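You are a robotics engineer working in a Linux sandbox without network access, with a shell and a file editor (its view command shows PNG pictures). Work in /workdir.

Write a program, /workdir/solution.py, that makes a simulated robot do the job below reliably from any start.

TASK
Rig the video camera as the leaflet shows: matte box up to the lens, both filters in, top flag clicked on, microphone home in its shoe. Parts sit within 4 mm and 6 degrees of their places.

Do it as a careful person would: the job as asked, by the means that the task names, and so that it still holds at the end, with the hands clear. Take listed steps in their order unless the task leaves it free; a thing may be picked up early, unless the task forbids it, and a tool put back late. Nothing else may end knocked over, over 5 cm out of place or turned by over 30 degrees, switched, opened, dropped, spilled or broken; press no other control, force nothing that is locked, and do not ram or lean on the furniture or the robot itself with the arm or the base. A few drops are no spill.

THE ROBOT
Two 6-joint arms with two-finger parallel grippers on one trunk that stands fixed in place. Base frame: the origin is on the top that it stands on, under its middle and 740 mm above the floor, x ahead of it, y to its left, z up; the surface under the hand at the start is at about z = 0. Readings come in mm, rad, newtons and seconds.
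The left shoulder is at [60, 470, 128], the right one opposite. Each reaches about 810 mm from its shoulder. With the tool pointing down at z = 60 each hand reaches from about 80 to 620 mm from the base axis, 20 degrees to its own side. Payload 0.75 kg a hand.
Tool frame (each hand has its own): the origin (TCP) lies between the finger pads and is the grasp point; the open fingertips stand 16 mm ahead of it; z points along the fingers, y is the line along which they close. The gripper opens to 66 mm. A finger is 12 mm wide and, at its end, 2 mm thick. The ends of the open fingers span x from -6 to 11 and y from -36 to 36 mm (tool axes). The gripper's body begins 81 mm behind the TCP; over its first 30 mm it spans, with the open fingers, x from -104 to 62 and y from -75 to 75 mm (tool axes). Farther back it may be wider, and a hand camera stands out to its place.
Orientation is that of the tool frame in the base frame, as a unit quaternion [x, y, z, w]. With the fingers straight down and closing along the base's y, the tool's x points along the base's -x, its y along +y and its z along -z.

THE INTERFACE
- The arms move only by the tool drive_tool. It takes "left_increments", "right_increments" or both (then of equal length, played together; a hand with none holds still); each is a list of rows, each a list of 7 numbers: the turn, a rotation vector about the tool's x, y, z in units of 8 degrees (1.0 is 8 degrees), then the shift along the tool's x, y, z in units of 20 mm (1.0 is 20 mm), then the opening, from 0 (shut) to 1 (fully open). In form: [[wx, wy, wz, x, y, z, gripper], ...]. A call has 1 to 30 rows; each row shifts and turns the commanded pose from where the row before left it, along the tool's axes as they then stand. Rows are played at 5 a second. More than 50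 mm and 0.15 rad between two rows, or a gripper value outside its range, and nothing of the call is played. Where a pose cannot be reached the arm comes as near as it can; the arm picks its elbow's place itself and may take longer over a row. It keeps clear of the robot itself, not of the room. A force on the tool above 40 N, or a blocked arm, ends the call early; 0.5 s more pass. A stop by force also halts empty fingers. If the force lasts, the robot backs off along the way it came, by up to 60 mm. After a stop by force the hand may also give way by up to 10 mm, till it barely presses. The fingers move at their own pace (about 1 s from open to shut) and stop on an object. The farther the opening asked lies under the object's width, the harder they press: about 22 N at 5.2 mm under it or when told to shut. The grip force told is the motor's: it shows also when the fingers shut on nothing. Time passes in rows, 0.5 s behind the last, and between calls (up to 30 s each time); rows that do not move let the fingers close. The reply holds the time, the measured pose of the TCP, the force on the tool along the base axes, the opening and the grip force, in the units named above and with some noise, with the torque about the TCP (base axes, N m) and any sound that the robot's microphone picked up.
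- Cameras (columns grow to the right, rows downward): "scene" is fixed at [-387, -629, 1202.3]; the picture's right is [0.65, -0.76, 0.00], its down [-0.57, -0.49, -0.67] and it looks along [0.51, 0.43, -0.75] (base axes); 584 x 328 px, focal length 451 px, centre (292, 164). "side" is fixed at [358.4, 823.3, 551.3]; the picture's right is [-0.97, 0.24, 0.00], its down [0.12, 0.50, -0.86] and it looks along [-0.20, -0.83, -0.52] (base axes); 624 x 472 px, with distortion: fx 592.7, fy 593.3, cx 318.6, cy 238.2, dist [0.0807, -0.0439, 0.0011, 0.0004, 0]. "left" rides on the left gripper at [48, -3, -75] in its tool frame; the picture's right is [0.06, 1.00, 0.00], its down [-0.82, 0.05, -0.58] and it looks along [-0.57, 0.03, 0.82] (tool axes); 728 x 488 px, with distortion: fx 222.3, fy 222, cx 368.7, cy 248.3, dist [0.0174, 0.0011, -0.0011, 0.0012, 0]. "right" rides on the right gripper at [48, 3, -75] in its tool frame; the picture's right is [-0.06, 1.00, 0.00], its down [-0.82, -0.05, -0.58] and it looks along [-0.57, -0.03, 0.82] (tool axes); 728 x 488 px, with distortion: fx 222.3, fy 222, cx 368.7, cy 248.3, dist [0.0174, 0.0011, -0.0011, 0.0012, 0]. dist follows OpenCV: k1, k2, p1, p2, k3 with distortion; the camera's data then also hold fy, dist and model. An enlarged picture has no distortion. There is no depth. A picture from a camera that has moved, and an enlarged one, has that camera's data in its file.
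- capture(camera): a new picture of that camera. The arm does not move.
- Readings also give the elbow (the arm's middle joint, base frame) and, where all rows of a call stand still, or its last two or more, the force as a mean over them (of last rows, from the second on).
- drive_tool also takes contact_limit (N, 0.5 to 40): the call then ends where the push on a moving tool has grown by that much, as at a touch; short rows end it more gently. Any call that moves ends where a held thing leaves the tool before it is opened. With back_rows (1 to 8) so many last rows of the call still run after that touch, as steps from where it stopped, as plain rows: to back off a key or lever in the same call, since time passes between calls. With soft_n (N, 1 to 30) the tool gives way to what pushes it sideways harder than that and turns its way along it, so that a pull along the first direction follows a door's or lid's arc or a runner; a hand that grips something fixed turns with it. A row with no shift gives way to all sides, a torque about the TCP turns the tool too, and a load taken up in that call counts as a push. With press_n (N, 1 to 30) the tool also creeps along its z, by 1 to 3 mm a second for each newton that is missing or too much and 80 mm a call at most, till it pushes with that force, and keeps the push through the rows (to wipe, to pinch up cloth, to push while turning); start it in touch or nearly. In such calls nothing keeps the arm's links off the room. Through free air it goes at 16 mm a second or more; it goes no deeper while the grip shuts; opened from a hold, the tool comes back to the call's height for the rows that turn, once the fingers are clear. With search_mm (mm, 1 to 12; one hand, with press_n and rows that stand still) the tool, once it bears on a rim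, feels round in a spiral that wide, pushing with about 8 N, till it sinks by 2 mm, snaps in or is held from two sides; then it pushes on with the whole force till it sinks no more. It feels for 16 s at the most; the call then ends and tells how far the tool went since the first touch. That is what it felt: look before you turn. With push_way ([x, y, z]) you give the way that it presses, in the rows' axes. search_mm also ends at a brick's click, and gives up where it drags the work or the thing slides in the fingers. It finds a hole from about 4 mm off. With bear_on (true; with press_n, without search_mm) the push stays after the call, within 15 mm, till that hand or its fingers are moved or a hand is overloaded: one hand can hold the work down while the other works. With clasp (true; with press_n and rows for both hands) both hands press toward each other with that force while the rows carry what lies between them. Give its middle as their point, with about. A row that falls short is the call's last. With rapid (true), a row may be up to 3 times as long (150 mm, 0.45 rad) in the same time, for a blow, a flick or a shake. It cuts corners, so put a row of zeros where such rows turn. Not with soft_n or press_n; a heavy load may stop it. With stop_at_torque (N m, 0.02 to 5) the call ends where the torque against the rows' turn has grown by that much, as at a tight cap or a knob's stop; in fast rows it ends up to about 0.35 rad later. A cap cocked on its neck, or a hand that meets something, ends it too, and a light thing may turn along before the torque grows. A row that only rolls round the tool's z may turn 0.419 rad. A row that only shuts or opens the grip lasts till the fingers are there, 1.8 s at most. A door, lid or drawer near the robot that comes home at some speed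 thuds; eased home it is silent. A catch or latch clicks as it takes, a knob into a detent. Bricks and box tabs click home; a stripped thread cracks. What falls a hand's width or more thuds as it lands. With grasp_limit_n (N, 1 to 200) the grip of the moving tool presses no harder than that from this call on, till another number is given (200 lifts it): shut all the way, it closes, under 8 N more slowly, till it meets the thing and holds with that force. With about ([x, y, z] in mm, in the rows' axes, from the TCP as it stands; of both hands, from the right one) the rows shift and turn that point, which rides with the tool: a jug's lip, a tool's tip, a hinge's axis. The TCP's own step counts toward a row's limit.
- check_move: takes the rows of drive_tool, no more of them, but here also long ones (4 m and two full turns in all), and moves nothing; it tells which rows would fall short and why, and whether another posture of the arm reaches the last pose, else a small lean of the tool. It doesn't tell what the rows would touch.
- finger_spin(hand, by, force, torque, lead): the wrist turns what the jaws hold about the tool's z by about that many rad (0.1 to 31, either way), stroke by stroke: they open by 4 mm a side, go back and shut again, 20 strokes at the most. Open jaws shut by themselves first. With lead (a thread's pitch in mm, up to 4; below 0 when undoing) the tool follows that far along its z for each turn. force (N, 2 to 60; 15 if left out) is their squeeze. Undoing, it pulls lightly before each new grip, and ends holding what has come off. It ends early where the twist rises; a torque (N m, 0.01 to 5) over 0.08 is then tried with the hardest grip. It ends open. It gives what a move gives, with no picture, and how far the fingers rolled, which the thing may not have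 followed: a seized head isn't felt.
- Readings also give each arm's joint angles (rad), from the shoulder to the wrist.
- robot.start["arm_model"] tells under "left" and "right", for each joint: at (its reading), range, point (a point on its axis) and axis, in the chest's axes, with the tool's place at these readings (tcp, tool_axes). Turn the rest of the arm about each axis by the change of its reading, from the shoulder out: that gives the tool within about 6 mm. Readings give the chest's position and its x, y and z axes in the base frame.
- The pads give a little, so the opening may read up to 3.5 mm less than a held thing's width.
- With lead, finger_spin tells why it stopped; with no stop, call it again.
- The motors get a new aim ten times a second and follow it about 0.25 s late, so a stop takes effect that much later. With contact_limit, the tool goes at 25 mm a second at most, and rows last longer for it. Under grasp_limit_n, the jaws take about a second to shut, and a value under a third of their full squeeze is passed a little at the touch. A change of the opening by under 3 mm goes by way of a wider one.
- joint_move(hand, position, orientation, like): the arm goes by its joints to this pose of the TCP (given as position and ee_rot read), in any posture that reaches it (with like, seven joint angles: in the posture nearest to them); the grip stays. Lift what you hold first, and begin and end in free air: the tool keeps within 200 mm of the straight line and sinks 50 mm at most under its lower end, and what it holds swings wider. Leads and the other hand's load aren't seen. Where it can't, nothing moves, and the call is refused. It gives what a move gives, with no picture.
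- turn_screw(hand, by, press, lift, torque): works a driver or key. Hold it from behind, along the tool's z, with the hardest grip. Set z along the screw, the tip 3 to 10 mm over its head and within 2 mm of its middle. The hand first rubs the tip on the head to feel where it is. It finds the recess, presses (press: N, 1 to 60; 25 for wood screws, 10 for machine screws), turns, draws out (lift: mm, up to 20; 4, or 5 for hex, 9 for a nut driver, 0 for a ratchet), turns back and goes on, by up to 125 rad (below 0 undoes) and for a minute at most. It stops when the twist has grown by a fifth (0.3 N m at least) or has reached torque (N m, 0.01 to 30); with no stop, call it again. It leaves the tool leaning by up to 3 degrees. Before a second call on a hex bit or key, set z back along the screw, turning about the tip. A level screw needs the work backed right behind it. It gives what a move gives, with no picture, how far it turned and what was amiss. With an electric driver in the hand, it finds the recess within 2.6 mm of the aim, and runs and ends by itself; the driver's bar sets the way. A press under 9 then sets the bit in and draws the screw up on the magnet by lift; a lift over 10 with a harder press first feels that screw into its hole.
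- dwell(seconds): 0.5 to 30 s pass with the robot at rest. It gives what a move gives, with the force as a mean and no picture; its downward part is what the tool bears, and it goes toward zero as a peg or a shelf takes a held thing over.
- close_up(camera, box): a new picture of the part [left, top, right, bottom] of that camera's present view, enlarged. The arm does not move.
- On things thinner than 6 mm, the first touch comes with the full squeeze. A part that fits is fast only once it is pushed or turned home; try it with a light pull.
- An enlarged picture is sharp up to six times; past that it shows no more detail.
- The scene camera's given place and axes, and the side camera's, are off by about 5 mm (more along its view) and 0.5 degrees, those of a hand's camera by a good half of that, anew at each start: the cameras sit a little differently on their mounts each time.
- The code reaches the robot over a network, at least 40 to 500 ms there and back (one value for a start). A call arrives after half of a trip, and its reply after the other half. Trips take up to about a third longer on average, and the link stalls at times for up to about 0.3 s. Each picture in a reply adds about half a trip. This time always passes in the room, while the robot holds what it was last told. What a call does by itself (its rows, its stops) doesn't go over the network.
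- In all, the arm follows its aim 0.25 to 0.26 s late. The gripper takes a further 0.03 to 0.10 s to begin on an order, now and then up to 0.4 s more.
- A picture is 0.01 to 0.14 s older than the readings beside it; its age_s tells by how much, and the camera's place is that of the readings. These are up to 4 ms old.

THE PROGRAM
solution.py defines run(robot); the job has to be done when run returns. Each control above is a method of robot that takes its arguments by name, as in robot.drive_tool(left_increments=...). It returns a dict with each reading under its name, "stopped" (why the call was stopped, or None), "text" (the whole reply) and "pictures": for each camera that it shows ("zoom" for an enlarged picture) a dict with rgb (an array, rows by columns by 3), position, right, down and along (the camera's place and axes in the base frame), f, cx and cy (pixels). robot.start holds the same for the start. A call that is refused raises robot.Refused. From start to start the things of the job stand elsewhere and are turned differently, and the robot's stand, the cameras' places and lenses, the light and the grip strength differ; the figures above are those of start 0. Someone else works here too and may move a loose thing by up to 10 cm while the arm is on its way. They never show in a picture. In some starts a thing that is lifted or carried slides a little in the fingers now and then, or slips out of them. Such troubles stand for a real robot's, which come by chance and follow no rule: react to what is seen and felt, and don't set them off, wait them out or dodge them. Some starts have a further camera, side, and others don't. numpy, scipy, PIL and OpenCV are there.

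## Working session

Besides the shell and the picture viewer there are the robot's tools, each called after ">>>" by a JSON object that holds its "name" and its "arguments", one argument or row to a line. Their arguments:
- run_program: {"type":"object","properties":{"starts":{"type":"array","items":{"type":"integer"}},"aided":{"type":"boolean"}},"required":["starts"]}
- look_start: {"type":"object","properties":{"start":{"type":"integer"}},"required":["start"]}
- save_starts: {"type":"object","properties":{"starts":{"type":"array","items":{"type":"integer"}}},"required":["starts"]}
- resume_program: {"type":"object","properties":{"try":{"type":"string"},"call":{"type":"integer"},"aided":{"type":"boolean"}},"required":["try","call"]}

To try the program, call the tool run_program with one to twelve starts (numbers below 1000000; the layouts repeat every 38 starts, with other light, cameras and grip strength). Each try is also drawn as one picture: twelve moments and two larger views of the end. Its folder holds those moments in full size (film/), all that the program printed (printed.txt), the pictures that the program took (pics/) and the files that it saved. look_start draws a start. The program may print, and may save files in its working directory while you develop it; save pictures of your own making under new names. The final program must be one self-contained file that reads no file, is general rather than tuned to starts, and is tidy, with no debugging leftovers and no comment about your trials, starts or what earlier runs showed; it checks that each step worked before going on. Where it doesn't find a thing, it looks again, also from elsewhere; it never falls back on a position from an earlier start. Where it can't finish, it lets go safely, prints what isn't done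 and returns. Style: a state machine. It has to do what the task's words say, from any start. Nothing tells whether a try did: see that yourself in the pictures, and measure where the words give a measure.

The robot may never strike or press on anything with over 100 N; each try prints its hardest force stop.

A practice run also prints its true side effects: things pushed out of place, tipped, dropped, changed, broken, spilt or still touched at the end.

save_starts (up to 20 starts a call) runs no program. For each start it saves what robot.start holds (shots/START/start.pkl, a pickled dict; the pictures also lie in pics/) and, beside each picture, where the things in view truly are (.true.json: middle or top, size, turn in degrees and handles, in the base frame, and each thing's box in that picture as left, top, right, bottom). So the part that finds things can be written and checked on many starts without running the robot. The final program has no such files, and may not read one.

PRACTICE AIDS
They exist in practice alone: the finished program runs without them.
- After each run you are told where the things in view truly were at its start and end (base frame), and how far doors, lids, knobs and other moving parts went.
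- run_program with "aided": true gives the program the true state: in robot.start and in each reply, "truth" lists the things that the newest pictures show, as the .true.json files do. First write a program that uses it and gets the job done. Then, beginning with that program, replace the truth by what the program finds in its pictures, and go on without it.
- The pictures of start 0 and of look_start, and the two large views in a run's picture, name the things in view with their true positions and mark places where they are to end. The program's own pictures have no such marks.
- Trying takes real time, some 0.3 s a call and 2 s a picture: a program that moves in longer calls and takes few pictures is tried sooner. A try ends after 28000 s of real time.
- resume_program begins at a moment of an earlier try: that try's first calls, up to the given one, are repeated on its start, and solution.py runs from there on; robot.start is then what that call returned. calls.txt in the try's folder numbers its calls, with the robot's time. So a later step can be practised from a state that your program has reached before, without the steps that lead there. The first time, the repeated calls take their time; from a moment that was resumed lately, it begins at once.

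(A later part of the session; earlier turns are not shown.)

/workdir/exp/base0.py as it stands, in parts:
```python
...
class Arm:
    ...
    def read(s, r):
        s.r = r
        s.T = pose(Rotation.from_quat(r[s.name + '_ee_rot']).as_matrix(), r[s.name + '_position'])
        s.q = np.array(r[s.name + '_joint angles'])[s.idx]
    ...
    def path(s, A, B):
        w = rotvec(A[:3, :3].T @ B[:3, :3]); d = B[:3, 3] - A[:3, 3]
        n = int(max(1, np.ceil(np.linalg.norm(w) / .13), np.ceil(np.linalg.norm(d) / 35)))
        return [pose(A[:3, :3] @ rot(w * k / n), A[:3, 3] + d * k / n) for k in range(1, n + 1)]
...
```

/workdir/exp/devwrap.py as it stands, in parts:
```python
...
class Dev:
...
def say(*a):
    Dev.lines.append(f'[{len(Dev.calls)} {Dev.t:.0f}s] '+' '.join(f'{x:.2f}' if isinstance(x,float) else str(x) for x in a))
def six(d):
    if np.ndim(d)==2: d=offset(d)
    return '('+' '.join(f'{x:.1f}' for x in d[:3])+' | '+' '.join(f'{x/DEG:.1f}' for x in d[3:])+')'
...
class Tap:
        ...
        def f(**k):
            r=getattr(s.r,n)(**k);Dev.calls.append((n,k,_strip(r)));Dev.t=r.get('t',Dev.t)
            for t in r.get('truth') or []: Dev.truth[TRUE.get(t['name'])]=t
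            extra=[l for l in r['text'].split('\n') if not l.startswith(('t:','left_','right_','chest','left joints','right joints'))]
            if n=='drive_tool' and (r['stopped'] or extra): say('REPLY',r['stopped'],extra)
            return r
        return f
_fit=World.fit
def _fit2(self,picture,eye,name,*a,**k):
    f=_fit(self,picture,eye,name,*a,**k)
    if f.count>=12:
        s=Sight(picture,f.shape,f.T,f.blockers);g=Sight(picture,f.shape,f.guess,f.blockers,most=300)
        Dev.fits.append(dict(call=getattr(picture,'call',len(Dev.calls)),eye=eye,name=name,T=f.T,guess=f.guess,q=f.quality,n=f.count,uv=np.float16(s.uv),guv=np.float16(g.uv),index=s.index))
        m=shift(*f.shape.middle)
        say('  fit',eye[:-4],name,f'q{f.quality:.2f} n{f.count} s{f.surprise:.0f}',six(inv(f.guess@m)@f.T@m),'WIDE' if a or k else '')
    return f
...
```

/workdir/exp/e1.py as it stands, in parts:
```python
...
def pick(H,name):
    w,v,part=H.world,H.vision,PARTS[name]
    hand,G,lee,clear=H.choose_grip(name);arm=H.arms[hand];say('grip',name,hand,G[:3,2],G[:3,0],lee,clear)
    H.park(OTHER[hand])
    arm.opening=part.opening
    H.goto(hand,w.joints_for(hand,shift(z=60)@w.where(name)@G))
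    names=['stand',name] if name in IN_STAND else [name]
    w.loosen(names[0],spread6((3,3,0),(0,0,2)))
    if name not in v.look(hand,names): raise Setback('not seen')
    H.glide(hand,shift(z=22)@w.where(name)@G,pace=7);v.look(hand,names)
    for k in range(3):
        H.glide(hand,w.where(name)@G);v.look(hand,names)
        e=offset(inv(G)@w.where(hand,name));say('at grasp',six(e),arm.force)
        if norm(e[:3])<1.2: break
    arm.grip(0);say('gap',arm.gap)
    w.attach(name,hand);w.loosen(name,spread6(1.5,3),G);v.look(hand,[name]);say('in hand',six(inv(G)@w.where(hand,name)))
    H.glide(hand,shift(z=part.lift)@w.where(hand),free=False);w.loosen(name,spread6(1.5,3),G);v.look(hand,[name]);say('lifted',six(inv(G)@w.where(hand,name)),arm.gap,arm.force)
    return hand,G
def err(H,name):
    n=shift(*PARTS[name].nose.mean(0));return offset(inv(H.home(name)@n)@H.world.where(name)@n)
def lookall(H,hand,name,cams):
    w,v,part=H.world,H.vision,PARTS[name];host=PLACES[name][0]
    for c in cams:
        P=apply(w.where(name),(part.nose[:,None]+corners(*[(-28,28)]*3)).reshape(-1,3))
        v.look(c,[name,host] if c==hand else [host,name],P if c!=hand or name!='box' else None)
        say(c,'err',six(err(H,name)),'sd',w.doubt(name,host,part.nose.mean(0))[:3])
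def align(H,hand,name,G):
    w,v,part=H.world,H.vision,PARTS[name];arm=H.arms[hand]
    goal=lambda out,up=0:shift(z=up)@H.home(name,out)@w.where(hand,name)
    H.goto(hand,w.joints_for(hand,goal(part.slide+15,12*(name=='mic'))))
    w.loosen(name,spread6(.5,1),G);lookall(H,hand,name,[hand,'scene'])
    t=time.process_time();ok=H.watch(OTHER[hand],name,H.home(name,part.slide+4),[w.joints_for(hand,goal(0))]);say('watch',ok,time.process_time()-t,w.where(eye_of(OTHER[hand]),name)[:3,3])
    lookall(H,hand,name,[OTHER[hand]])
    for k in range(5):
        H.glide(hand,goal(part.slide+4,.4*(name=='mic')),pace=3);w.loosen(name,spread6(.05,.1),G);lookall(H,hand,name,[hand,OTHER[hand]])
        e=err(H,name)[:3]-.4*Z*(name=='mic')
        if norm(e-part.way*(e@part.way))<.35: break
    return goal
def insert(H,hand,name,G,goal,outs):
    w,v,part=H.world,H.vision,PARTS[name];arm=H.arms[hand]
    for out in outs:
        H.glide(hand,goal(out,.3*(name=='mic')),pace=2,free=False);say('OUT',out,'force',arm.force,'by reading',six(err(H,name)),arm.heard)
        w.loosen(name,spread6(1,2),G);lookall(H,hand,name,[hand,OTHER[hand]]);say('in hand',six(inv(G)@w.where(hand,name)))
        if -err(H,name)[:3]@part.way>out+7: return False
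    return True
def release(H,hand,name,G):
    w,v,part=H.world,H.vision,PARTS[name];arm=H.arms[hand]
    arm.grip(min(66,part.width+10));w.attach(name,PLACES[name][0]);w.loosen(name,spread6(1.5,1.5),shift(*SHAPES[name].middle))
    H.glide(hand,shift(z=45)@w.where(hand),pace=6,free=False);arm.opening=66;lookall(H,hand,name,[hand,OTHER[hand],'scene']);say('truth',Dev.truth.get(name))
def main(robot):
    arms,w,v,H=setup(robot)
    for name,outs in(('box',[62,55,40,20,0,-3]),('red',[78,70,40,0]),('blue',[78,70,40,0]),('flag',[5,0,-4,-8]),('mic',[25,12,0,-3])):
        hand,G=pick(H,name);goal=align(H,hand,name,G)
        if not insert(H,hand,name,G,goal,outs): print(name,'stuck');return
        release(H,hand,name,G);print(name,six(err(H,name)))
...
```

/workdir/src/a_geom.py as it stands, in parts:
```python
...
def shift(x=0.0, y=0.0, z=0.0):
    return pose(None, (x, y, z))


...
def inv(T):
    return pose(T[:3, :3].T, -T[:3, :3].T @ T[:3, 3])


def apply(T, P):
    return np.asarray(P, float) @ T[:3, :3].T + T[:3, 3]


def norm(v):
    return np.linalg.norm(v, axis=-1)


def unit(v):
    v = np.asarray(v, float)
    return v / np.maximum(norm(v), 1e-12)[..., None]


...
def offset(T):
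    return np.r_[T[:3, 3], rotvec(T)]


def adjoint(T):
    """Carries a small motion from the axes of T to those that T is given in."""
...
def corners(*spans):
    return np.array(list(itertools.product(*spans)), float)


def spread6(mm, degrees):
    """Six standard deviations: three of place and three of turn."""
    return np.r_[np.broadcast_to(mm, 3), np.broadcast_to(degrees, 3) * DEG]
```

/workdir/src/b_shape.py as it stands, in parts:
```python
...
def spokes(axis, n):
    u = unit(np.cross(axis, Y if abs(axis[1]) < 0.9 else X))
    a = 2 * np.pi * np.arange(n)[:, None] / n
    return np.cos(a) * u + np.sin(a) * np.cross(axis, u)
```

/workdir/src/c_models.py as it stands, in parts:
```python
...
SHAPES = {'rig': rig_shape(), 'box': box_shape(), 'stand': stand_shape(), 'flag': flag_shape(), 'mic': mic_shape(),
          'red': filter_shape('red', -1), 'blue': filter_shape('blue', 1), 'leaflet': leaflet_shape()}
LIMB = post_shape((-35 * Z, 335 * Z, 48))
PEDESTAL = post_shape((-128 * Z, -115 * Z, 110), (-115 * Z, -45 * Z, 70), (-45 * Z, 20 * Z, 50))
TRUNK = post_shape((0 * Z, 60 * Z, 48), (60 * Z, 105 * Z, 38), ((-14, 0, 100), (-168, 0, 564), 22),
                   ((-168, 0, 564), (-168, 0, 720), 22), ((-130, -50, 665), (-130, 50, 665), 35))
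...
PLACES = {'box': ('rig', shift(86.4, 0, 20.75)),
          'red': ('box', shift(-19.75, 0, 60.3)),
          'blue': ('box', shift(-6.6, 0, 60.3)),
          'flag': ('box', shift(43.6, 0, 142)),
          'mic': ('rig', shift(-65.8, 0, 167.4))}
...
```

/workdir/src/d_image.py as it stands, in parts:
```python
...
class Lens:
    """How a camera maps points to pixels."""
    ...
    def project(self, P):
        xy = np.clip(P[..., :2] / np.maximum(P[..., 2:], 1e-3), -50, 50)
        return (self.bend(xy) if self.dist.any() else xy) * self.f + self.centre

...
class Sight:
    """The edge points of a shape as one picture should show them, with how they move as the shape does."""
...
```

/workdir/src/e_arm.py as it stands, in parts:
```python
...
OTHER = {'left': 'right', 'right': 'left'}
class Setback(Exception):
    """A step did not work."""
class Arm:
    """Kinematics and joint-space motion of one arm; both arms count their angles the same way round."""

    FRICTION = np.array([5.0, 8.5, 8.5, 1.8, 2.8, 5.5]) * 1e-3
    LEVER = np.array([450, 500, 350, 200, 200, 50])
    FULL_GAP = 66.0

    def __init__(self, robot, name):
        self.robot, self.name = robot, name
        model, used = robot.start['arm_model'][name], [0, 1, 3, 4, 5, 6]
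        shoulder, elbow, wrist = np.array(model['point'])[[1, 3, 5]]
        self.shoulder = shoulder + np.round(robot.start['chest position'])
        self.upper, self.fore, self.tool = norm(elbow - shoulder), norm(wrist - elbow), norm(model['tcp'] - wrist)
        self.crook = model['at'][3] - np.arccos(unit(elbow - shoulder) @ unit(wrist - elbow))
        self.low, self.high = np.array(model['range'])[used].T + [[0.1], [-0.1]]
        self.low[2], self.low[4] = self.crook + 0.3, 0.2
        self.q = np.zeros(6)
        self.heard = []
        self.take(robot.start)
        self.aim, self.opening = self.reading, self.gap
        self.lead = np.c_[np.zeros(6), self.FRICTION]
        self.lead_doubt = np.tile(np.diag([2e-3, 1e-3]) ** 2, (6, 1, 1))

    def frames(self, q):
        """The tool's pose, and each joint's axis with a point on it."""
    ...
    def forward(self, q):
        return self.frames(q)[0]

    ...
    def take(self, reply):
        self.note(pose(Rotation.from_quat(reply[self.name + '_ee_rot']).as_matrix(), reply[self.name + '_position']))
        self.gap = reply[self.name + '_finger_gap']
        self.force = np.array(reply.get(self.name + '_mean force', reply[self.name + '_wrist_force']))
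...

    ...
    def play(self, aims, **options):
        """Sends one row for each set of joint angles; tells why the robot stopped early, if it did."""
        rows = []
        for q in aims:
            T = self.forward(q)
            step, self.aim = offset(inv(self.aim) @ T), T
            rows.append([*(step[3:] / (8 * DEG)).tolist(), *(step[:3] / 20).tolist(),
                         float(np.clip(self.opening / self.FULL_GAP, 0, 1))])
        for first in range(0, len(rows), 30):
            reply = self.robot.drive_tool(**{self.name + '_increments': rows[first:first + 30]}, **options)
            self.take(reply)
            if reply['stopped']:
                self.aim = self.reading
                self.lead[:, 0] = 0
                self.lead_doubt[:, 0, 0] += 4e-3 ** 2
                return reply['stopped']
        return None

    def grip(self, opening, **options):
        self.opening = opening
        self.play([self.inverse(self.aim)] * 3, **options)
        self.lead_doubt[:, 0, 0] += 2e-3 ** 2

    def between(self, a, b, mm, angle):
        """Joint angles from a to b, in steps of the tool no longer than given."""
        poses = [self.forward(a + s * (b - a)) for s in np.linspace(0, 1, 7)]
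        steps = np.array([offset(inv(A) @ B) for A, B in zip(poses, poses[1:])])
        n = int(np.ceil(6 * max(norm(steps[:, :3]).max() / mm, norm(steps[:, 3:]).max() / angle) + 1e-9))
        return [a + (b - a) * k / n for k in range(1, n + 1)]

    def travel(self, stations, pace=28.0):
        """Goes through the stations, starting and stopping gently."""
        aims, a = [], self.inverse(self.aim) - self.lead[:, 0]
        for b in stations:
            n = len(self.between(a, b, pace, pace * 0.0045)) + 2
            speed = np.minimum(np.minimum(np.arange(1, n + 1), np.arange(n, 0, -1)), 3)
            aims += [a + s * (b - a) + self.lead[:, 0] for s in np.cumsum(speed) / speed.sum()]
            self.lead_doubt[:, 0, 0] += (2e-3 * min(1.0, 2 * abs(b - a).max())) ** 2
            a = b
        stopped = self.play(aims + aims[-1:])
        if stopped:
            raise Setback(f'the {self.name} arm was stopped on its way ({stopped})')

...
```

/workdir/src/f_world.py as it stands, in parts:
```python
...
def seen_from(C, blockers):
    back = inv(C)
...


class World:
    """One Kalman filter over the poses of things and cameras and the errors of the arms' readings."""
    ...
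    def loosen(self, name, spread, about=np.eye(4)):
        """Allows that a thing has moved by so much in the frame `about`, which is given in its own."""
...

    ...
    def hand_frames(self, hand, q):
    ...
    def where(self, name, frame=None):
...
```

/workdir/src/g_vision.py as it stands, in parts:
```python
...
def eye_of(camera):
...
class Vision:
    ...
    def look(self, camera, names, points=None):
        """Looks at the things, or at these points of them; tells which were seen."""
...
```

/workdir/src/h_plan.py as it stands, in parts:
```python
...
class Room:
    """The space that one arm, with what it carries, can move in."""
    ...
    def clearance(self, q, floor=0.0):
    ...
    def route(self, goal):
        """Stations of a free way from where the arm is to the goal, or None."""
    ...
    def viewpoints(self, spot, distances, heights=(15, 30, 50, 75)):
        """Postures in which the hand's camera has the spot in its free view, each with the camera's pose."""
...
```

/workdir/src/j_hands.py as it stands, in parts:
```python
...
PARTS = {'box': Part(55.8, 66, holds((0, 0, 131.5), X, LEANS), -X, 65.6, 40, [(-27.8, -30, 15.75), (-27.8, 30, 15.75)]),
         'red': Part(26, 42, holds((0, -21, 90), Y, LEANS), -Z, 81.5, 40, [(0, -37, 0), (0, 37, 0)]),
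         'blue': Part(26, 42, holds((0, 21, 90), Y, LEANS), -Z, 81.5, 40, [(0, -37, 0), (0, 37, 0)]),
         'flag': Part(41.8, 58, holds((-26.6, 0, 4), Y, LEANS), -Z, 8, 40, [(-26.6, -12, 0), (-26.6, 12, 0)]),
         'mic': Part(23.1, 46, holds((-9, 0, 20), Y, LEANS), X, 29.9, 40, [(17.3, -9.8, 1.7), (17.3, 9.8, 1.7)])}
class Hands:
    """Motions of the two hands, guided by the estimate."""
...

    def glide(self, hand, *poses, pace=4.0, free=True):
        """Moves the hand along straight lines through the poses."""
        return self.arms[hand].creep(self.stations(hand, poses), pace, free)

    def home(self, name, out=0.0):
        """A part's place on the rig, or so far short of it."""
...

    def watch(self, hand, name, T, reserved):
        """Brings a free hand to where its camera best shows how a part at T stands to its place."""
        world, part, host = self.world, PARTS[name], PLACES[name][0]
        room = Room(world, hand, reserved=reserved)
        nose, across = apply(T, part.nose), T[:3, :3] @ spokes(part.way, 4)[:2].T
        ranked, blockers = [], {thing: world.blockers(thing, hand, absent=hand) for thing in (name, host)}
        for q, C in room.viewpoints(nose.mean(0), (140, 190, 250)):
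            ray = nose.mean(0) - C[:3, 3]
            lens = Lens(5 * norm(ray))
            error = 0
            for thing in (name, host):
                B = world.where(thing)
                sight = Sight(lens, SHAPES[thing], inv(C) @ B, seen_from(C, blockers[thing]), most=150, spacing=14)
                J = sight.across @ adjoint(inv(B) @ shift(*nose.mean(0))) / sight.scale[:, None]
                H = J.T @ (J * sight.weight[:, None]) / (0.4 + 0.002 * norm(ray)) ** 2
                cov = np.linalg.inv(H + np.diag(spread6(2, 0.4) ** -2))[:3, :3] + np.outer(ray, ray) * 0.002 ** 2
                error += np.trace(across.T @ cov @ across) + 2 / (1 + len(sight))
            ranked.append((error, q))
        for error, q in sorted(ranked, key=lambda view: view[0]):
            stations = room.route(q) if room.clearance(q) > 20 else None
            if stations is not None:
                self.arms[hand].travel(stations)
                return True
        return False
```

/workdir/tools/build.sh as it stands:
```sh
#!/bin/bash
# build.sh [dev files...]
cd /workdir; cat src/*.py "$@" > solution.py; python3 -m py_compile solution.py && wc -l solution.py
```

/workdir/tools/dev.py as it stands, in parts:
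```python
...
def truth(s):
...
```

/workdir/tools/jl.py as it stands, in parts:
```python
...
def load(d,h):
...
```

View /workdir/view/a.png

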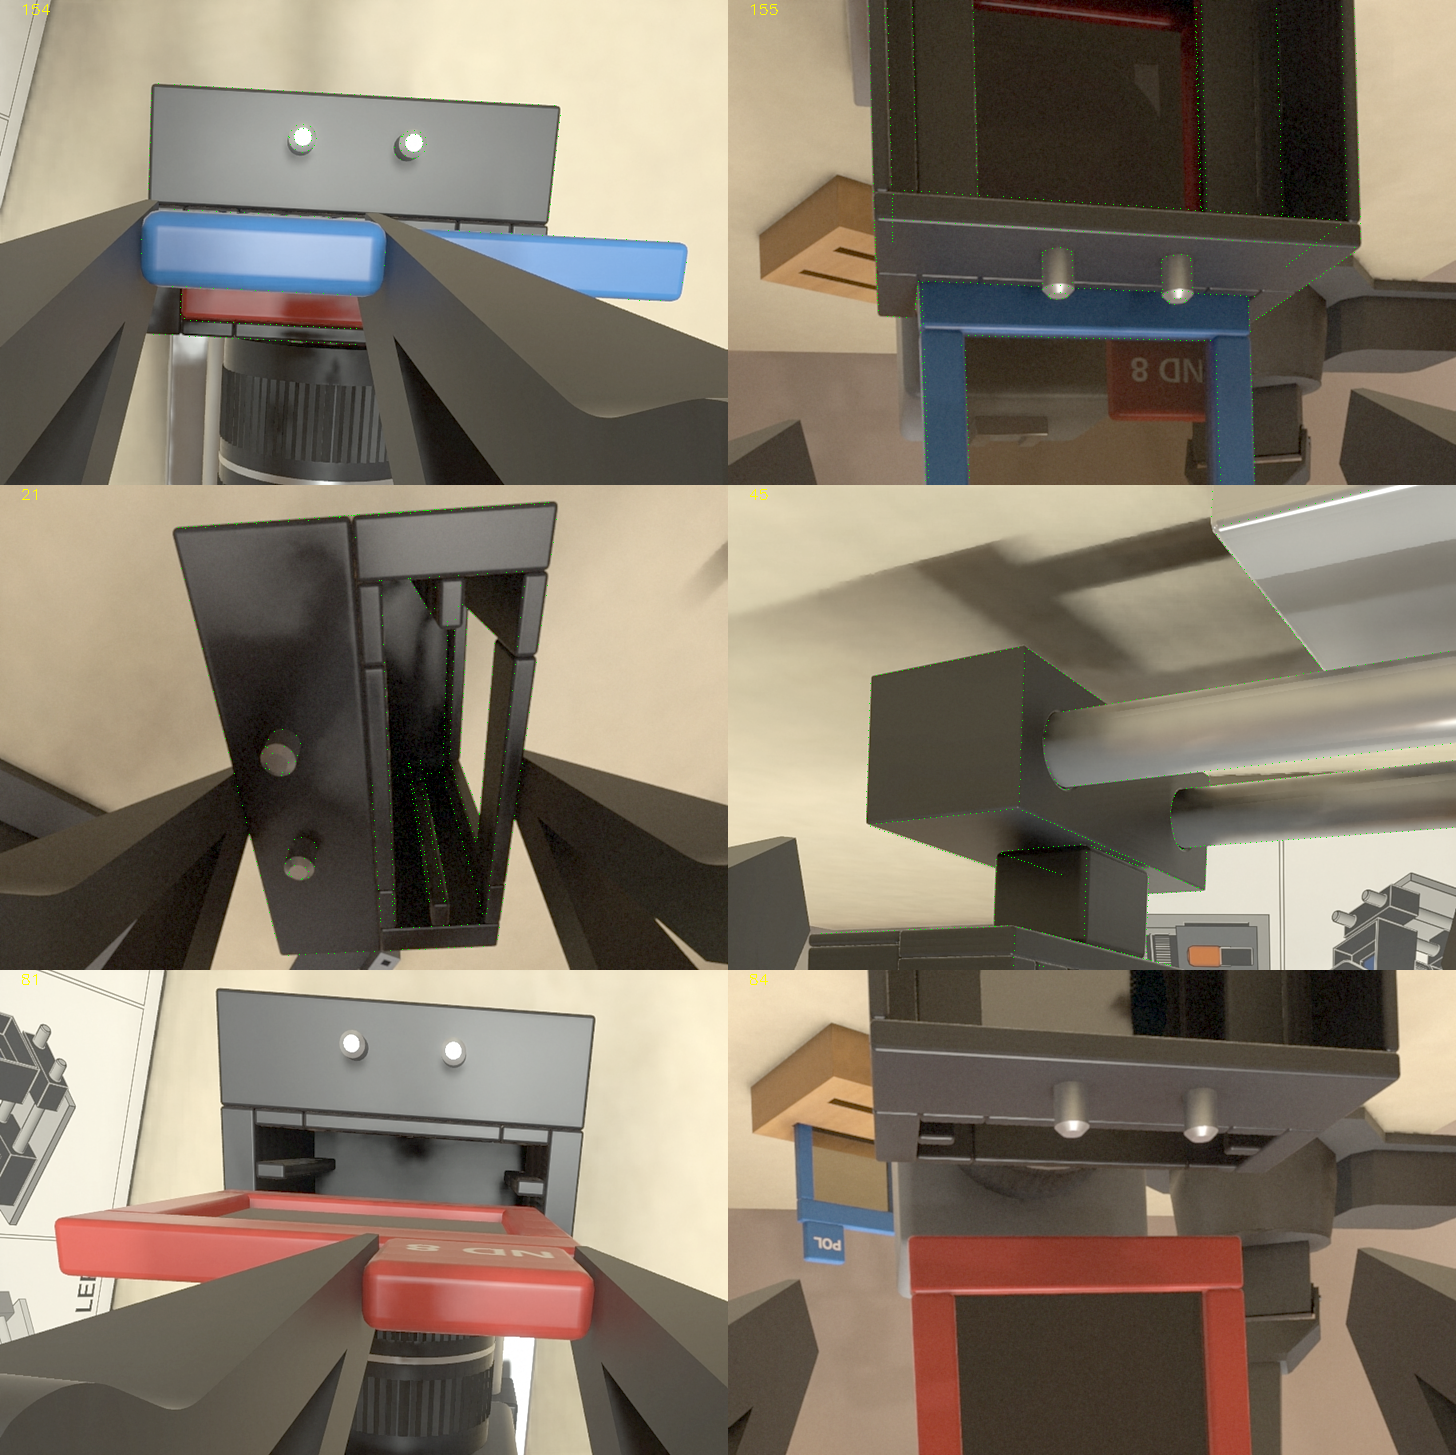

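```bash
cd /workdir; cat > /tmp/t10.py <<'E'
import sys;sys.path.insert(0,'/workdir/tools')
from dev import *
S,calls,fits=pickle.load(open('/workdir/runs/008_start6/log.pkl','rb'))
def ray(c,uv):
    p=list(calls[c-1][2]['pictures'].values())[0];C=inv([f for f in fits if f['call']==c and f['name']=='box'][0]['T'])
    return C[:3,3],unit(C[:3,:3]@[(uv[0]+.5-p['cx'])/p['f'],(uv[1]+.5-p['cy'])/p['f'],1])
for z in(137,138,139,140):
    print(z,[ (o+d*(z-o[2])/d[2])[:2].round(1).tolist() for o,d in (ray(21,(445,582-485)),ray(21,(462,582-485)),ray(21,(442,626-485)),ray(21,(460,625-485)),ray(81,(259,1165-970)),ray(81,(284,1175-970)),ray(81,(517,1182-970)),ray(81,(542,1192-970)),ray(84,(921-728,1137-970)),ray(84,(953-728,1143-970)))])
E
python3 /tmp/t10.py
python3 - <<'E'
p='/workdir/src/e_arm.py';s=open(p).read()
s=s.replace('''    FRICTION = np.array([5.0, 8.5, 8.5, 1.8, 2.8, 5.5]) * 1e-3
''','''    GIVE = np.array([6.0, 3.4, 3.2, 15.0, 5.0, 20.0]) * 1e-3        # rad per N m
    FRICTION = np.array([4.2, 2.0, 6.5, 2.0, 2.5, 3.5]) * 1e-3      # rad
''')
s=s.replace('''        self.aim, self.opening = self.reading, self.gap
        self.lead = np.c_[np.zeros(6), self.FRICTION]
        self.lead_doubt = np.tile(np.diag([2e-3, 1e-3]) ** 2, (6, 1, 1))
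''','''        self.aim, self.opening, self.aim_known = self.reading, self.gap, False
        self.learnt = np.zeros((6, 2))
        self.learnt_doubt = np.tile(np.diag([2e-3, 1.2e-3]) ** 2, (6, 1, 1))
''')
a=s.index("            if reply['stopped']:");b=s.index('    def between')
s=s[:a]+'''            if reply['stopped']:
                self.aim, self.aim_known = self.forward(self.aim_for(self.q)), False
                return reply['stopped']
        return None

    def anchor(self):
        """Rows count from the commanded pose, which only a move to a given pose makes known. Needs free air."""
        T = self.forward(self.aim_for(self.q))
        try:
            self.take(self.robot.joint_move(hand=self.name, position=T[:3, 3].tolist(),
                                            orientation=Rotation.from_matrix(T[:3, :3]).as_quat().tolist()))
        except self.robot.Refused:
            return
        self.aim, self.aim_known = T, True

    def aim_for(self, q, way=0.0, push=np.zeros(3)):
        """The command that brings the joints to q against weight and friction, with that push at the tool."""
        T, axes, points = self.frames(q)
        torque = np.cross(axes, T[:3, 3] - points) @ push / 1000
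        for last, at, weight in ((2, points[1:3].mean(0), 7.8), (3, points[2:4].mean(0), 7.4), (6, apply(T, (-15, 0, -120)), 6.9)):
            torque[:last] += np.cross(axes, at - points)[:last, 2] * weight / 1000
        friction = self.FRICTION + self.learnt[:, 1]
        friction[1] += 1.3e-3 * abs(torque[1])
        return q + self.GIVE * torque + self.learnt[:, 0] + way * friction

    def grip(self, opening, **options):
        self.opening = opening
        self.play([self.aim_for(self.q)] + [self.aim_for(self.q)] * 3, **options)

'''+s[b:]
a=s.index('    def travel')
s=s[:a]+'''    def travel(self, stations, pace=30.0):
        """Goes through the stations, starting and stopping gently."""
        if not self.aim_known:
            self.anchor()
        aims, a = [], self.q
        for b in stations:
            n = len(self.between(a, b, pace, pace * 0.0045)) + 2
            speed = np.minimum(np.minimum(np.arange(1, n + 1), np.arange(n, 0, -1)), 3)
            aims += [self.aim_for(a + s * (b - a)) for s in np.cumsum(speed) / speed.sum()]
            a = b
        stopped = self.play(aims + aims[-1:])
        if stopped:
            raise Setback(f'the {self.name} arm was stopped on its way ({stopped})')

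    def creep(self, stations, pace=3.0, free=True, push=np.zeros(3)):
        """Moves finely: each joint is aimed ahead by what its friction takes, and relaxed at the end.

        In free air the result also refines what is known of each joint's sag and friction.
        """
        aims, a, way = [], self.q, np.zeros(6)
        for b in stations:
            turned = np.where(abs(b - a) * self.LEVER > 0.05, np.sign(b - a), way)
            steps = ([a] if (turned != way)[:3].any() else []) + self.between(a, b, pace, pace * 0.008)
            aims += [self.aim_for(q, turned, push) for q in steps]
            a, way = b, turned
        stopped = self.play(aims + aims[-1:] * 2 + [self.aim_for(a)])
        for j in np.flatnonzero(way) if free and not stopped else ():
            row, doubt = np.array([1, way[j]]), self.learnt_doubt[j]
            doubt += np.diag([5e-4, 2.5e-4]) ** 2
            gain = doubt @ row / (row @ doubt @ row + 2e-3 ** 2)
            doubt -= np.outer(gain, row @ doubt)
            self.learnt[j] += gain * np.clip(a[j] - self.q[j], -8e-3, 8e-3)
        return stopped


'''
s=s.replace("self.play([self.aim_for(self.q)] + [self.aim_for(self.q)] * 3, **options)","self.play([self.aim_for(self.q)] * 5, **options)")
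open(p,'w').write(s)

p='/workdir/src/j_hands.py';s=open(p).read()
s=s.replace('''    def glide(self, hand, *poses, pace=4.0, free=True):
        """Moves the hand along straight lines through the poses."""
        return self.arms[hand].creep(self.stations(hand, poses), pace, free)
''','''    def glide(self, hand, *poses, **manner):
        """Moves the hand along straight lines through the poses."""
        return self.arms[hand].creep(self.stations(hand, poses), **manner)

    def trim(self, hand, goal, frame, tolerance, tries=5):
        """Nudges the fewest joints till a frame that rides with the hand is within the tolerances of its goal."""
        arm = self.arms[hand]
        for _ in range(tries):
            T, axes, points = self.world.hand_frames(hand, arm.q)
            miss = offset(inv(T @ frame) @ goal @ frame) / tolerance
            if abs(miss).max() < 1:
                return
            J = adjoint(inv(T @ frame)) @ np.r_[np.cross(points, axes).T, axes.T] / tolerance[:, None]
            steps = [np.linalg.solve((J * used).T @ (J * used) + np.eye(6) / 0.03 ** 2, (J * used).T @ miss)
                     for used in corners(*[(0, 1)] * 6)[1:]]
            arm.creep([arm.q + min(steps, key=lambda step: norm(miss - J @ step) ** 2 + 0.5 * np.count_nonzero(step))])
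''')
a=s.index('    def watch')
s=s[:a]+'''    def watch(self, hand, name, T, reserved):
        """Brings a free hand to where its camera best adds to what the other sees of a part at T and its place."""
        world, part, host, holder = self.world, PARTS[name], PLACES[name][0], OTHER[hand]
        nose, across = apply(T, part.nose.mean(0)), T[:3, :3] @ spokes(part.way, 4)[:2].T
        scene = [(SHAPES[thing], world.where(thing), world.blockers(thing, holder, hand)) for thing in (name, host)]

        def knowledge(C):
            ray = nose - C[:3, 3]
            covariance = np.outer(ray, ray) * 0.005 ** 2
            for shape, B, blockers in scene:
                lens = Lens(5 * norm(ray), centre=300 - 5 * norm(ray) * Lens(1, centre=(0, 0)).project(apply(inv(C), nose)))
                sight = Sight(lens, shape, inv(C) @ B, seen_from(C, blockers), most=150, spacing=14)
                J = sight.across @ adjoint(inv(B) @ shift(*nose)) / sight.scale[:, None] / (0.4 + 0.002 * norm(ray))
                covariance += np.linalg.inv(J.T @ (J * sight.weight[:, None]) + np.diag(spread6(2, 0.4) ** -2))[:3, :3]
                covariance += np.eye(3) / (1 + len(sight))
            return np.linalg.inv(covariance)

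        known = 0.3 * knowledge(world.where(eye_of(holder)))
        room = Room(world, hand, reserved=reserved)
        views = [(np.trace(across.T @ np.linalg.inv(known + knowledge(C)) @ across), q)
                 for q, C in room.viewpoints(nose, (140, 190, 250))]
        for _, q in sorted(views, key=lambda view: view[0]):
            stations = room.route(q) if room.clearance(q) > 20 else None
            if stations is not None:
                self.arms[hand].travel(stations)
                return True
        return False
'''
open(p,'w').write(s)

p='/workdir/exp/devwrap.py';s=open(p).read()
s=s.replace("guv=np.float16(g.uv),index=s.index))","gaps={h:a.gap for h,a in self.arms.items()},blockers=[(_key(self,b[0]),b[1],b[2]) for b in f.blockers]))").replace(";g=Sight(picture,f.shape,f.guess,f.blockers,most=300)","")
s=s.replace("_fit=World.fit","""def _key(w,sh):
    for k,v in {**SHAPES,'LIMB':LIMB,'PEDESTAL':PEDESTAL,'TRUNK':TRUNK,**{round(a.gap):w.shape(h) for h,a in w.arms.items()}}.items():
        if v is sh: return k
_trim=Hands.trim
def _trim2(self,hand,goal,frame,tol,tries=5):
    o=[]
    for k in range(tries+1):
        m=offset(inv(goal@frame)@self.world.where(hand)@frame);o.append(six(m))
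        if abs(m/tol).max()<1 or k==tries: break
        _trim(self,hand,goal,frame,tol,1)
    say(' trim',*o)
Hands.trim=_trim2
_fit=World.fit""")
open(p,'w').write(s)

p='/workdir/exp/e1.py';s=open(p).read()
s=s.replace('''    for k in range(3):
        H.glide(hand,w.where(name)@G);v.look(hand,names)
        e=offset(inv(G)@w.where(hand,name));say('at grasp',six(e),arm.force)
        if norm(e[:3])<1.2: break
''','''    H.glide(hand,w.where(name)@G);v.look(hand,names)
    H.trim(hand,w.where(name)@G,np.eye(4),spread6((1.2,.8,1.2),.7))
''')
a=s.index("    for k in range(5):\n");b=s.index('def insert')
s=s[:a]+'''    nose=shift(*part.nose.mean(0));tol=spread6(.35+1.0*abs(part.way),.5);up=.5*(name=='mic');bite={'flag':3.5,'mic':4,'box':4}.get(name,6)
    for k in range(8):
        H.glide(hand,goal(part.slide+3,up),pace=2,free=k==0);w.loosen(name,spread6(.1,.2),G);lookall(H,hand,name,[hand,OTHER[hand]])
        H.trim(hand,goal(part.slide+2.5,up),w.where(name,hand)@nose,tol)
        H.glide(hand,goal(part.slide-bite,0),pace=1.2,free=False);say('PECK',k,'force',arm.force,'by reading',six(err(H,name)),arm.heard)
        w.loosen(name,spread6(.3,1),G);lookall(H,hand,name,[hand,OTHER[hand]])
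        if -err(H,name)[:3]@part.way<part.slide-bite+2: break
    return goal
'''+s[b:]
s=s.replace("w.loosen(name,spread6(1,2),G);lookall","w.loosen(name,spread6(.4,1),G);lookall")
s=s.replace("pace=2,free=False);say('OUT'","pace=2,free=False,push=-min(out,0)*H.home(name)[:3,:3]@part.way);say('OUT'").replace("goal(out,.3*(name=='mic'))","goal(max(out,-1),.3*(name=='mic'))").replace(">out+7:",">max(out,0)+7:")
s=s.replace("('box',[62,55,40,20,0,-3]),('red',[78,70,40,0]),('blue',[78,70,40,0]),('flag',[5,0,-4,-8]),('mic',[25,12,0,-3])","('box',[50,20,-2]),('red',[65,30,0]),('blue',[65,30,0]),('flag',[0,-4,-8,-12,-16]),('mic',[15,0,-3])")
s=s.replace("    for c in cams:\n","    if host=='box': w.loosen('box',spread6((.3,.03,.03),.03))\n    for c in cams:\n").replace("        say(c,'err',six(err(H,name)),'sd',w.doubt(name,host,part.nose.mean(0))[:3])","        o+=[c,six(err(H,name))]\n    say(' err',*o)").replace(";host=PLACES[name][0]",";host=PLACES[name][0];o=[]")
s=s.replace("arm.grip(min(66,part.width+10))","arm.grip(min(66,part.width+7))").replace("say('truth',Dev.truth.get(name))","say('truth',Dev.truth[name]['centre'],Dev.truth['box']['centre'])")
open(p,'w').write(s)
E
```

```text
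137 [[-12.7, -36.2], [-15.4, -36.0], [-12.4, -29.6], [-15.4, -29.6], [-12.6, 37.6], [-14.7, 31.1], [-12.6, -30.8], [-14.7, -37.8], [-24.9, 36.2], [-28.1, 29.0]]
138 [[-12.5, -36.3], [-15.3, -36.1], [-12.2, -29.8], [-15.3, -29.8], [-12.5, 37.4], [-14.6, 30.9], [-12.5, -30.8], [-14.6, -37.7], [-22.0, 36.3], [-25.1, 29.3]]
139 [[-12.4, -36.4], [-15.1, -36.2], [-12.1, -30.0], [-15.1, -29.9], [-12.5, 37.1], [-14.6, 30.7], [-12.5, -30.7], [-14.6, -37.6], [-19.1, 36.5], [-22.1, 29.5]]
140 [[-12.3, -36.5], [-14.9, -36.3], [-12.0, -30.1], [-14.9, -30.1], [-12.4, 36.9], [-14.5, 30.5], [-12.4, -30.6], [-14.5, -37.5], [-16.1, 36.6], [-19.2, 29.8]]
```

```bash
cd /workdir; sed -i 's/s.block((-15.4, -11.05), (30.1 \* side, slot \* side), (60.6, 135.5), .black., 0.6, 0.5)/s.block((-14.8, -11.9), (30.1 * side, slot * side), (60.6, 139), '"'black'"', 0.6, 0.5)/; s/shift(-19.75, 0, 60.3)/shift(-19.5, 0, 60.6)/; s/shift(-6.6, 0, 60.3)/shift(-7, 0, 60.6)/' src/c_models.py; grep -n '139\|-19.5' src/c_models.py; sed -i 's/holds((0, -21, 90)/holds((0, -21, 93)/; s/holds((0, 21, 90)/holds((0, 21, 93)/' src/j_hands.py; tools/build.sh exp/devwrap.py exp/e1.py
```

```text
32:        s.block((-14.8, -11.9), (30.1 * side, slot * side), (60.6, 139), 'black', 0.6, 0.5)
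132:          'red': ('box', shift(-19.5, 0, 60.6)),
1315 solution.py
```

>>> {"name": "run_program", "arguments": {
  "starts": [6,19,30],
  "aided": true
}}

```text
start 6: the program ran to its end; ended at 474 s after 264 calls; force stops 0; side effects: none; picture: runs/010_start6/film.png
truly, at the start (base frame, mm): matte box middle [170.0, -171.0, 75.0], turned -141.0 degrees; red filter middle [356.0, 344.0, 61.0], turned -121.0 degrees; blue filter middle [381.0, 386.0, 61.0], turned -121.0 degrees; orange microphone middle [177.0, 172.0, 22.0], turned -49.0 degrees; top flag middle [297.0, -382.0, 8.0], turned -170.0 degrees; video camera middle [318.0, 70.0, 88.0], turned -90.0 degrees; filter stand middle [368.0, 365.0, 15.0], turned -121.0 degrees; leaflet middle [555.0, 16.0, 133.0], turned -104.0 degrees
truly, at the end (base frame, mm): matte box middle [318.0, -20.0, 97.0], turned -90.0 degrees; red filter middle [318.0, 0.0, 136.0], turned -90.0 degrees; blue filter middle [318.0, -13.0, 136.0], turned -90.0 degrees; orange microphone middle [318.0, 133.0, 190.0], turned -90.0 degrees; top flag middle [318.0, -63.0, 172.0], turned -90.0 degrees; video camera middle [318.0, 70.0, 88.0], turned -90.0 degrees; leaflet middle [555.0, 16.0, 133.0], turned -104.0 degrees; filter stand middle [369.0, 365.0, 15.0], turned -121.0 degrees
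box (0.6 -0.0 -0.1 | -0.0 -0.1 0.3)
red (0.1 -0.2 0.4 | -0.1 -0.3 0.2)
blue (1.3 -0.0 0.5 | -0.1 -0.4 -0.0)
flag (-0.9 -0.1 0.3 | 0.1 -0.3 0.3)
mic (0.4 0.3 -0.5 | -0.1 -0.2 -0.3)

start 19: the program ran to its end; ended at 397 s after 245 calls; force stops 0; side effects: blue filter is still touched; blue filter does not stay where it was left; picture: runs/010_start19/film.png
truly, at the start (base frame, mm): matte box middle [368.0, -227.0, 75.0], turned -23.0 degrees; red filter middle [499.0, 191.0, 61.0], turned -105.0 degrees; blue filter middle [511.0, 237.0, 61.0], turned -105.0 degrees; orange microphone middle [105.0, 313.0, 22.0], turned -135.0 degrees; top flag middle [335.0, -458.0, 8.0], turned 92.0 degrees; video camera middle [318.0, -30.0, 88.0], turned -90.0 degrees; leaflet middle [564.0, -240.0, 133.0], turned -100.0 degrees; filter stand middle [505.0, 214.0, 15.0], turned -105.0 degrees
truly, at the end (base frame, mm): matte box middle [318.0, -123.0, 97.0], turned -89.0 degrees; red filter middle [318.0, -105.0, 136.0], turned -89.0 degrees; blue filter middle [318.0, -118.0, 212.0], turned -89.0 degrees; orange microphone middle [105.0, 313.0, 22.0], turned -135.0 degrees; top flag middle [335.0, -458.0, 8.0], turned 92.0 degrees; video camera middle [318.0, -30.0, 88.0], turned -90.0 degrees; leaflet middle [564.0, -240.0, 133.0], turned -100.0 degrees; filter stand middle [506.0, 214.0, 15.0], turned -105.0 degrees
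box (0.6 -0.0 -0.3 | -0.0 -0.2 -0.0)
red (2.6 0.1 0.5 | -0.2 -1.7 0.1)
blue stuck

start 30: the program ran to its end; ended at 140 s after 97 calls; force stops 0; side effects: matte box is still touched; picture: runs/010_start30/film.png
truly, at the start (base frame, mm): matte box middle [336.0, -70.0, 75.0], turned -32.0 degrees; red filter middle [392.0, 138.0, 61.0], turned -111.0 degrees; blue filter middle [409.0, 183.0, 61.0], turned -111.0 degrees; orange microphone middle [193.0, 181.0, 22.0], turned 45.0 degrees; top flag middle [263.0, -352.0, 8.0], turned -132.0 degrees; video camera middle [218.0, -30.0, 88.0], turned -90.0 degrees; filter stand middle [400.0, 161.0, 15.0], turned -111.0 degrees; leaflet middle [504.0, -217.0, 133.0], turned -89.0 degrees
truly, at the end (base frame, mm): matte box middle [219.0, -177.0, 99.0], turned -91.0 degrees; red filter middle [392.0, 138.0, 61.0], turned -111.0 degrees; blue filter middle [409.0, 183.0, 61.0], turned -111.0 degrees; orange microphone middle [193.0, 181.0, 22.0], turned 45.0 degrees; top flag middle [263.0, -352.0, 8.0], turned -132.0 degrees; video camera middle [218.0, -30.0, 88.0], turned -90.0 degrees; leaflet middle [504.0, -217.0, 133.0], turned -89.0 degrees; filter stand middle [400.0, 161.0, 15.0], turned -111.0 degrees
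box stuck
```

```bash
cd /workdir; grep -v '  fit\|in hand' runs/010_start6/log.txt | cut -c1-210 | grep -v '\]  err' | tail -52; echo; grep -v '  fit' runs/010_start30/log.txt | cut -c1-210 | tail -22
```

```text
[67 120s] gap 24.90
[70 126s] lifted (-0.4 0.0 -0.0 | 0.1 -0.0 0.1) 24.90 [-0.5 -0.6 -1. ]
[74 139s] watch True 1.36 [170.8   -2.95  85.66]
[83 153s]  trim (-0.4 1.6 -3.0 | -0.2 0.8 -0.0) (-1.2 -2.3 -1.0 | -0.4 0.8 -0.2) (0.4 -0.4 -1.2 | -0.2 0.5 -0.1) (0.3 -0.3 -1.8 | -0.2 0.5 -0.1) (-1.1 -0.5 -0.4 | -0.2 0.5 -0.1) (-1.1 -0.5 -0.2 | -0.2 0.5 -0.1)
[84 156s] PECK 0 force [  5.5 -10.2   5. ] by reading (-0.3 -0.7 75.0 | -0.3 0.0 0.1) []
[87 160s] OUT 65 force [ 3.5 -7.3  3.1] by reading (-0.2 -0.9 65.8 | -0.0 0.1 -0.0) []
[90 167s] OUT 30 force [-1.6  4.1 -5. ] by reading (-1.0 -1.6 31.7 | -0.2 -0.1 0.1) []
[93 174s] OUT 0 force [ 1.1 -3.4 -1.6] by reading (-0.6 -1.1 1.4 | 0.1 0.0 0.3) []
[100 180s] truth [318.0, 2.0, 136.0] [318.0, -17.0, 97.0]
[100 180s] grip blue left [ 0.41  0.   -0.91] [0.91 0.   0.41] 0.23 0.93
[112 209s]  trim (0.9 1.0 -1.7 | 0.0 -0.0 -0.3) (-0.4 2.0 0.2 | -0.3 0.1 -0.4) (-0.6 1.7 0.1 | -0.2 -0.1 -0.3) (-0.4 0.8 -1.0 | -0.1 -0.3 -0.0) (0.4 0.8 -1.0 | -0.3 -0.1 0.1) (-0.8 -0.1 -0.5 | 0.0 -0.1 0.0)
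[113 211s] gap 24.90
[116 216s] lifted (0.0 1.2 -2.2 | 2.4 0.0 1.1) 24.90 [ 0.8  0.2 -0.2]
[120 230s] watch True 1.82 [164.26  39.42 175.99]
[126 239s]  trim (-1.6 1.7 1.4 | 0.4 -0.1 -0.4) (-1.1 0.8 -1.3 | 0.2 0.2 0.2) (0.1 0.3 0.2 | 0.1 -0.1 0.1)
[127 242s] PECK 0 force [-1.2  3.3 -2.1] by reading (-0.0 -0.2 79.0 | 0.1 -0.4 0.0) []
[137 256s]  trim (-0.0 2.6 0.0 | -0.0 0.1 -0.0) (-2.1 -1.0 2.1 | -0.1 0.3 -0.2) (0.3 -1.3 0.2 | -0.2 -0.1 -0.2) (-0.1 1.6 -0.3 | 0.3 0.0 0.1) (-1.7 -0.3 -0.5 | -0.0 0.4 -0.1) (0.3 -0.2 2.6 | 0.1 -0.2 -0.1)
[138 259s] PECK 1 force [-2.7  3.8 -2.3] by reading (0.3 -1.4 78.8 | 0.1 -0.3 0.0) []
[148 273s]  trim (0.6 2.2 1.9 | 0.6 0.1 -0.1) (-0.8 -1.4 4.2 | 0.4 0.2 -0.3) (-0.3 -0.4 4.1 | 0.5 0.0 -0.1) (-0.0 0.3 -1.7 | 0.1 0.5 -0.1) (0.4 0.1 0.6 | 0.2 0.3 -0.1) (-0.2 -0.5 0.4 | 0.1 0.4 0.1)
[149 277s] PECK 2 force [  7.3 -10.1   6.3] by reading (1.3 -0.0 76.5 | -0.0 -0.2 0.2) []
[152 281s] OUT 65 force [ 5.5 -9.2  4.8] by reading (1.6 -1.3 66.5 | 0.1 -0.3 -0.0) []
[155 288s] OUT 30 force [ 1.5 -3.2  0.3] by reading (1.1 -2.0 30.8 | 0.1 -0.1 -0.4) []
[158 294s] OUT 0 force [ 4.9 -6.7  2.6] by reading (0.4 -0.3 0.5 | -0.0 -0.1 -0.1) []
[165 301s] truth [319.0, -12.0, 136.0] [318.0, -18.0, 97.0]
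[165 301s] grip flag right [ 0.  0. -1.] [1. 0. 0.] 0.27 4.20
[173 322s]  trim (0.5 1.3 -0.3 | 0.0 -0.1 -0.2) (-0.1 0.8 -0.4 | 0.1 -0.3 0.2)
[174 324s] gap 41.40
[177 329s] lifted (0.6 0.2 -0.7 | 0.1 -0.7 0.4) 41.40 [-0.4  1.1 -0.5]
[181 343s] watch True 1.49 [-140.36 -189.86  106.98]
[189 356s]  trim (-0.9 0.7 1.9 | -0.2 0.2 0.0) (-0.3 -0.7 3.5 | -0.5 0.1 -0.0) (0.4 -0.1 3.1 | -0.5 -0.0 -0.0) (-0.0 -0.1 4.2 | -0.3 0.1 -0.0) (-0.1 -0.2 1.3 | -0.4 0.1 -0.1)
[190 359s] PECK 0 force [3.7 7.9 4.1] by reading (-0.4 1.4 7.2 | 0.2 0.3 -0.1) []
[200 372s]  trim (-0.3 0.1 2.4 | -0.2 0.1 0.1) (-0.2 -1.1 2.3 | -0.4 0.2 -0.0) (-0.5 0.2 2.2 | -0.2 0.3 0.1) (-1.4 0.3 2.1 | -0.2 0.4 0.1) (0.2 -0.7 -0.9 | -0.4 0.0 0.0) (-1.8 1.3 2.0 | 0.2 0.7 0.0)
[201 375s] PECK 1 force [-5.1 -7.7 -4.7] by reading (0.9 -0.2 5.2 | -0.1 -0.0 -0.0) []
[204 379s] OUT 0 force [-3.7 -7.7 -3.6] by reading (0.1 0.2 1.0 | 0.1 0.1 0.1) []
[207 382s] REPLY None ['heard: snap']
[207 382s] OUT -4 force [-0.2 -0.9 -0.4] by reading (0.2 -0.1 0.1 | -0.1 -0.0 0.1) []
[210 385s] OUT -8 force [-4.6 -8.7 -5.6] by reading (0.3 -0.2 0.2 | -0.2 -0.1 0.1) []
[213 388s] OUT -12 force [-0.5 -0.3 -0.8] by reading (0.2 -0.1 0.1 | -0.1 -0.0 0.1) []
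[216 391s] OUT -16 force [-4.9 -9.9 -5. ] by reading (1.0 -0.2 0.2 | -0.1 0.0 0.1) []
[223 398s] truth [318.0, -63.0, 172.0] [318.0, -20.0, 97.0]
[223 398s] grip mic left [ 0.  0. -1.] [-1.  0.  0.] 0.56 9.74
[232 420s]  trim (2.0 0.2 0.2 | -0.1 0.1 0.2) (-1.0 -1.1 -0.1 | 0.2 -0.5 0.2) (0.0 -0.0 0.1 | -0.0 -0.1 -0.1)
[233 422s] gap 21.10
[236 427s] lifted (1.7 -0.2 -0.4 | 0.0 0.2 -0.3) 21.10 [ 0.6 -4.1 -0.6]
[240 440s] watch True 1.69 [274.61   1.33  47.98]
[247 451s]  trim (-2.7 -0.5 1.3 | 0.1 -0.1 0.4) (0.5 -0.4 -0.1 | 0.2 -0.1 0.4) (-0.5 0.5 0.1 | 0.2 -0.1 0.2) (-0.4 -0.0 0.2 | 0.1 -0.0 0.2)
[248 454s] PECK 0 force [-4.3  4.3 -4.2] by reading (-25.9 -1.4 -0.3 | -0.1 0.2 0.2) []
[251 458s] OUT 15 force [-2.  3. -3.] by reading (-15.0 -0.9 -0.0 | 0.0 0.2 -0.0) []
[254 463s] OUT 0 force [-3.7  5.4 -4.6] by reading (-0.6 -1.1 0.3 | -0.2 0.0 -0.2) []
[257 466s] OUT -3 force [ 4.  -5.8  2.9] by reading (1.3 -0.0 0.2 | 0.1 0.1 -0.1) []
[264 472s] truth [318.0, 133.0, 190.0] [318.0, -20.0, 97.0]
[264 472s] cpu 48.29

[60 96s] PECK 3 force [ 1.6 -0.3  1.3] by reading (65.1 0.1 0.5 | -0.0 -0.7 0.1) []
[62 96s]  err right (65.3 -0.2 0.6 | -0.1 -0.6 0.1) left (65.3 -0.2 0.6 | -0.1 -0.6 0.1)
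[65 99s]  err right (68.2 0.3 -0.9 | -0.2 -0.1 0.3) left (68.2 0.3 -0.9 | -0.2 -0.1 0.3)
[67 103s]  trim (0.1 0.3 -0.9 | -0.2 -0.1 0.3) (1.3 -0.1 -0.6 | -0.2 -0.2 0.3) (1.3 0.2 -0.1 | -0.2 -0.2 0.3)
[68 106s] PECK 4 force [-0.8 -4.  -2.2] by reading (64.2 1.3 0.6 | 0.2 -0.1 0.0) []
[70 106s]  err right (64.7 -0.1 0.8 | -0.4 -0.4 0.0) left (64.7 -0.1 0.8 | -0.4 -0.4 0.0)
[73 109s]  err right (68.9 2.0 0.1 | 0.2 -0.2 -0.2) left (68.9 2.0 0.1 | 0.2 -0.2 -0.2)
[74 112s]  trim (0.8 2.0 0.1 | 0.2 -0.2 -0.2) (-0.0 0.2 0.0 | 0.3 -0.2 0.1)
[75 114s] PECK 5 force [-1.9 -4.5 -2.3] by reading (65.4 0.3 -0.2 | 0.1 -0.3 0.2) []
[77 114s]  err right (65.9 -0.5 -0.3 | -0.1 -0.4 0.3) left (65.9 -0.5 -0.3 | -0.1 -0.4 0.3)
[80 117s]  err right (68.7 -1.1 -0.6 | -0.0 -0.2 0.1) left (68.7 -1.1 -0.6 | -0.0 -0.2 0.1)
[85 126s]  trim (0.6 -1.1 -0.6 | -0.0 -0.2 0.1) (-0.0 -0.4 0.2 | 0.1 -0.0 -0.0) (0.1 -0.4 0.2 | 0.1 -0.0 -0.0) (2.1 1.2 0.1 | 0.3 -0.5 0.1) (0.6 -0.5 0.3 | 0.1 -0.2 -0.0) (-0.3 0.2 0.2 | 0.2 -0.0 -0.0)
[86 129s] PECK 6 force [-2.6 -5.9 -4.1] by reading (64.9 -0.3 0.2 | 0.1 -0.3 0.1) []
[88 129s]  err right (65.2 -0.4 0.4 | 0.0 -0.3 0.1) left (65.2 -0.4 0.4 | 0.0 -0.3 0.1)
[91 132s]  err right (67.6 -0.2 -0.2 | -0.1 0.1 -0.2) left (67.6 -0.2 -0.1 | -0.1 0.1 -0.2)
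[91 132s]  trim (-0.5 -0.2 -0.1 | -0.1 0.1 -0.2)
[92 135s] PECK 7 force [-0.2 -1.5  0.5] by reading (65.2 -0.1 0.3 | -0.0 -0.6 -0.2) []
[94 135s]  err right (65.4 -0.2 0.2 | 0.0 -0.6 -0.2) left (65.4 -0.2 0.2 | 0.0 -0.6 -0.2)
[95 140s] OUT 50 force [-0.9 -4.8  3.7] by reading (57.0 3.9 0.6 | 0.4 -0.7 -0.8) []
[97 140s]  err right (64.5 0.1 0.4 | -1.4 -4.2 -1.1) left (64.5 0.1 0.4 | -1.4 -4.2 -1.2)
[97 140s] in hand (1.1 -0.4 0.7 | -3.9 -3.5 -0.7)
[97 140s] cpu 17.05
```

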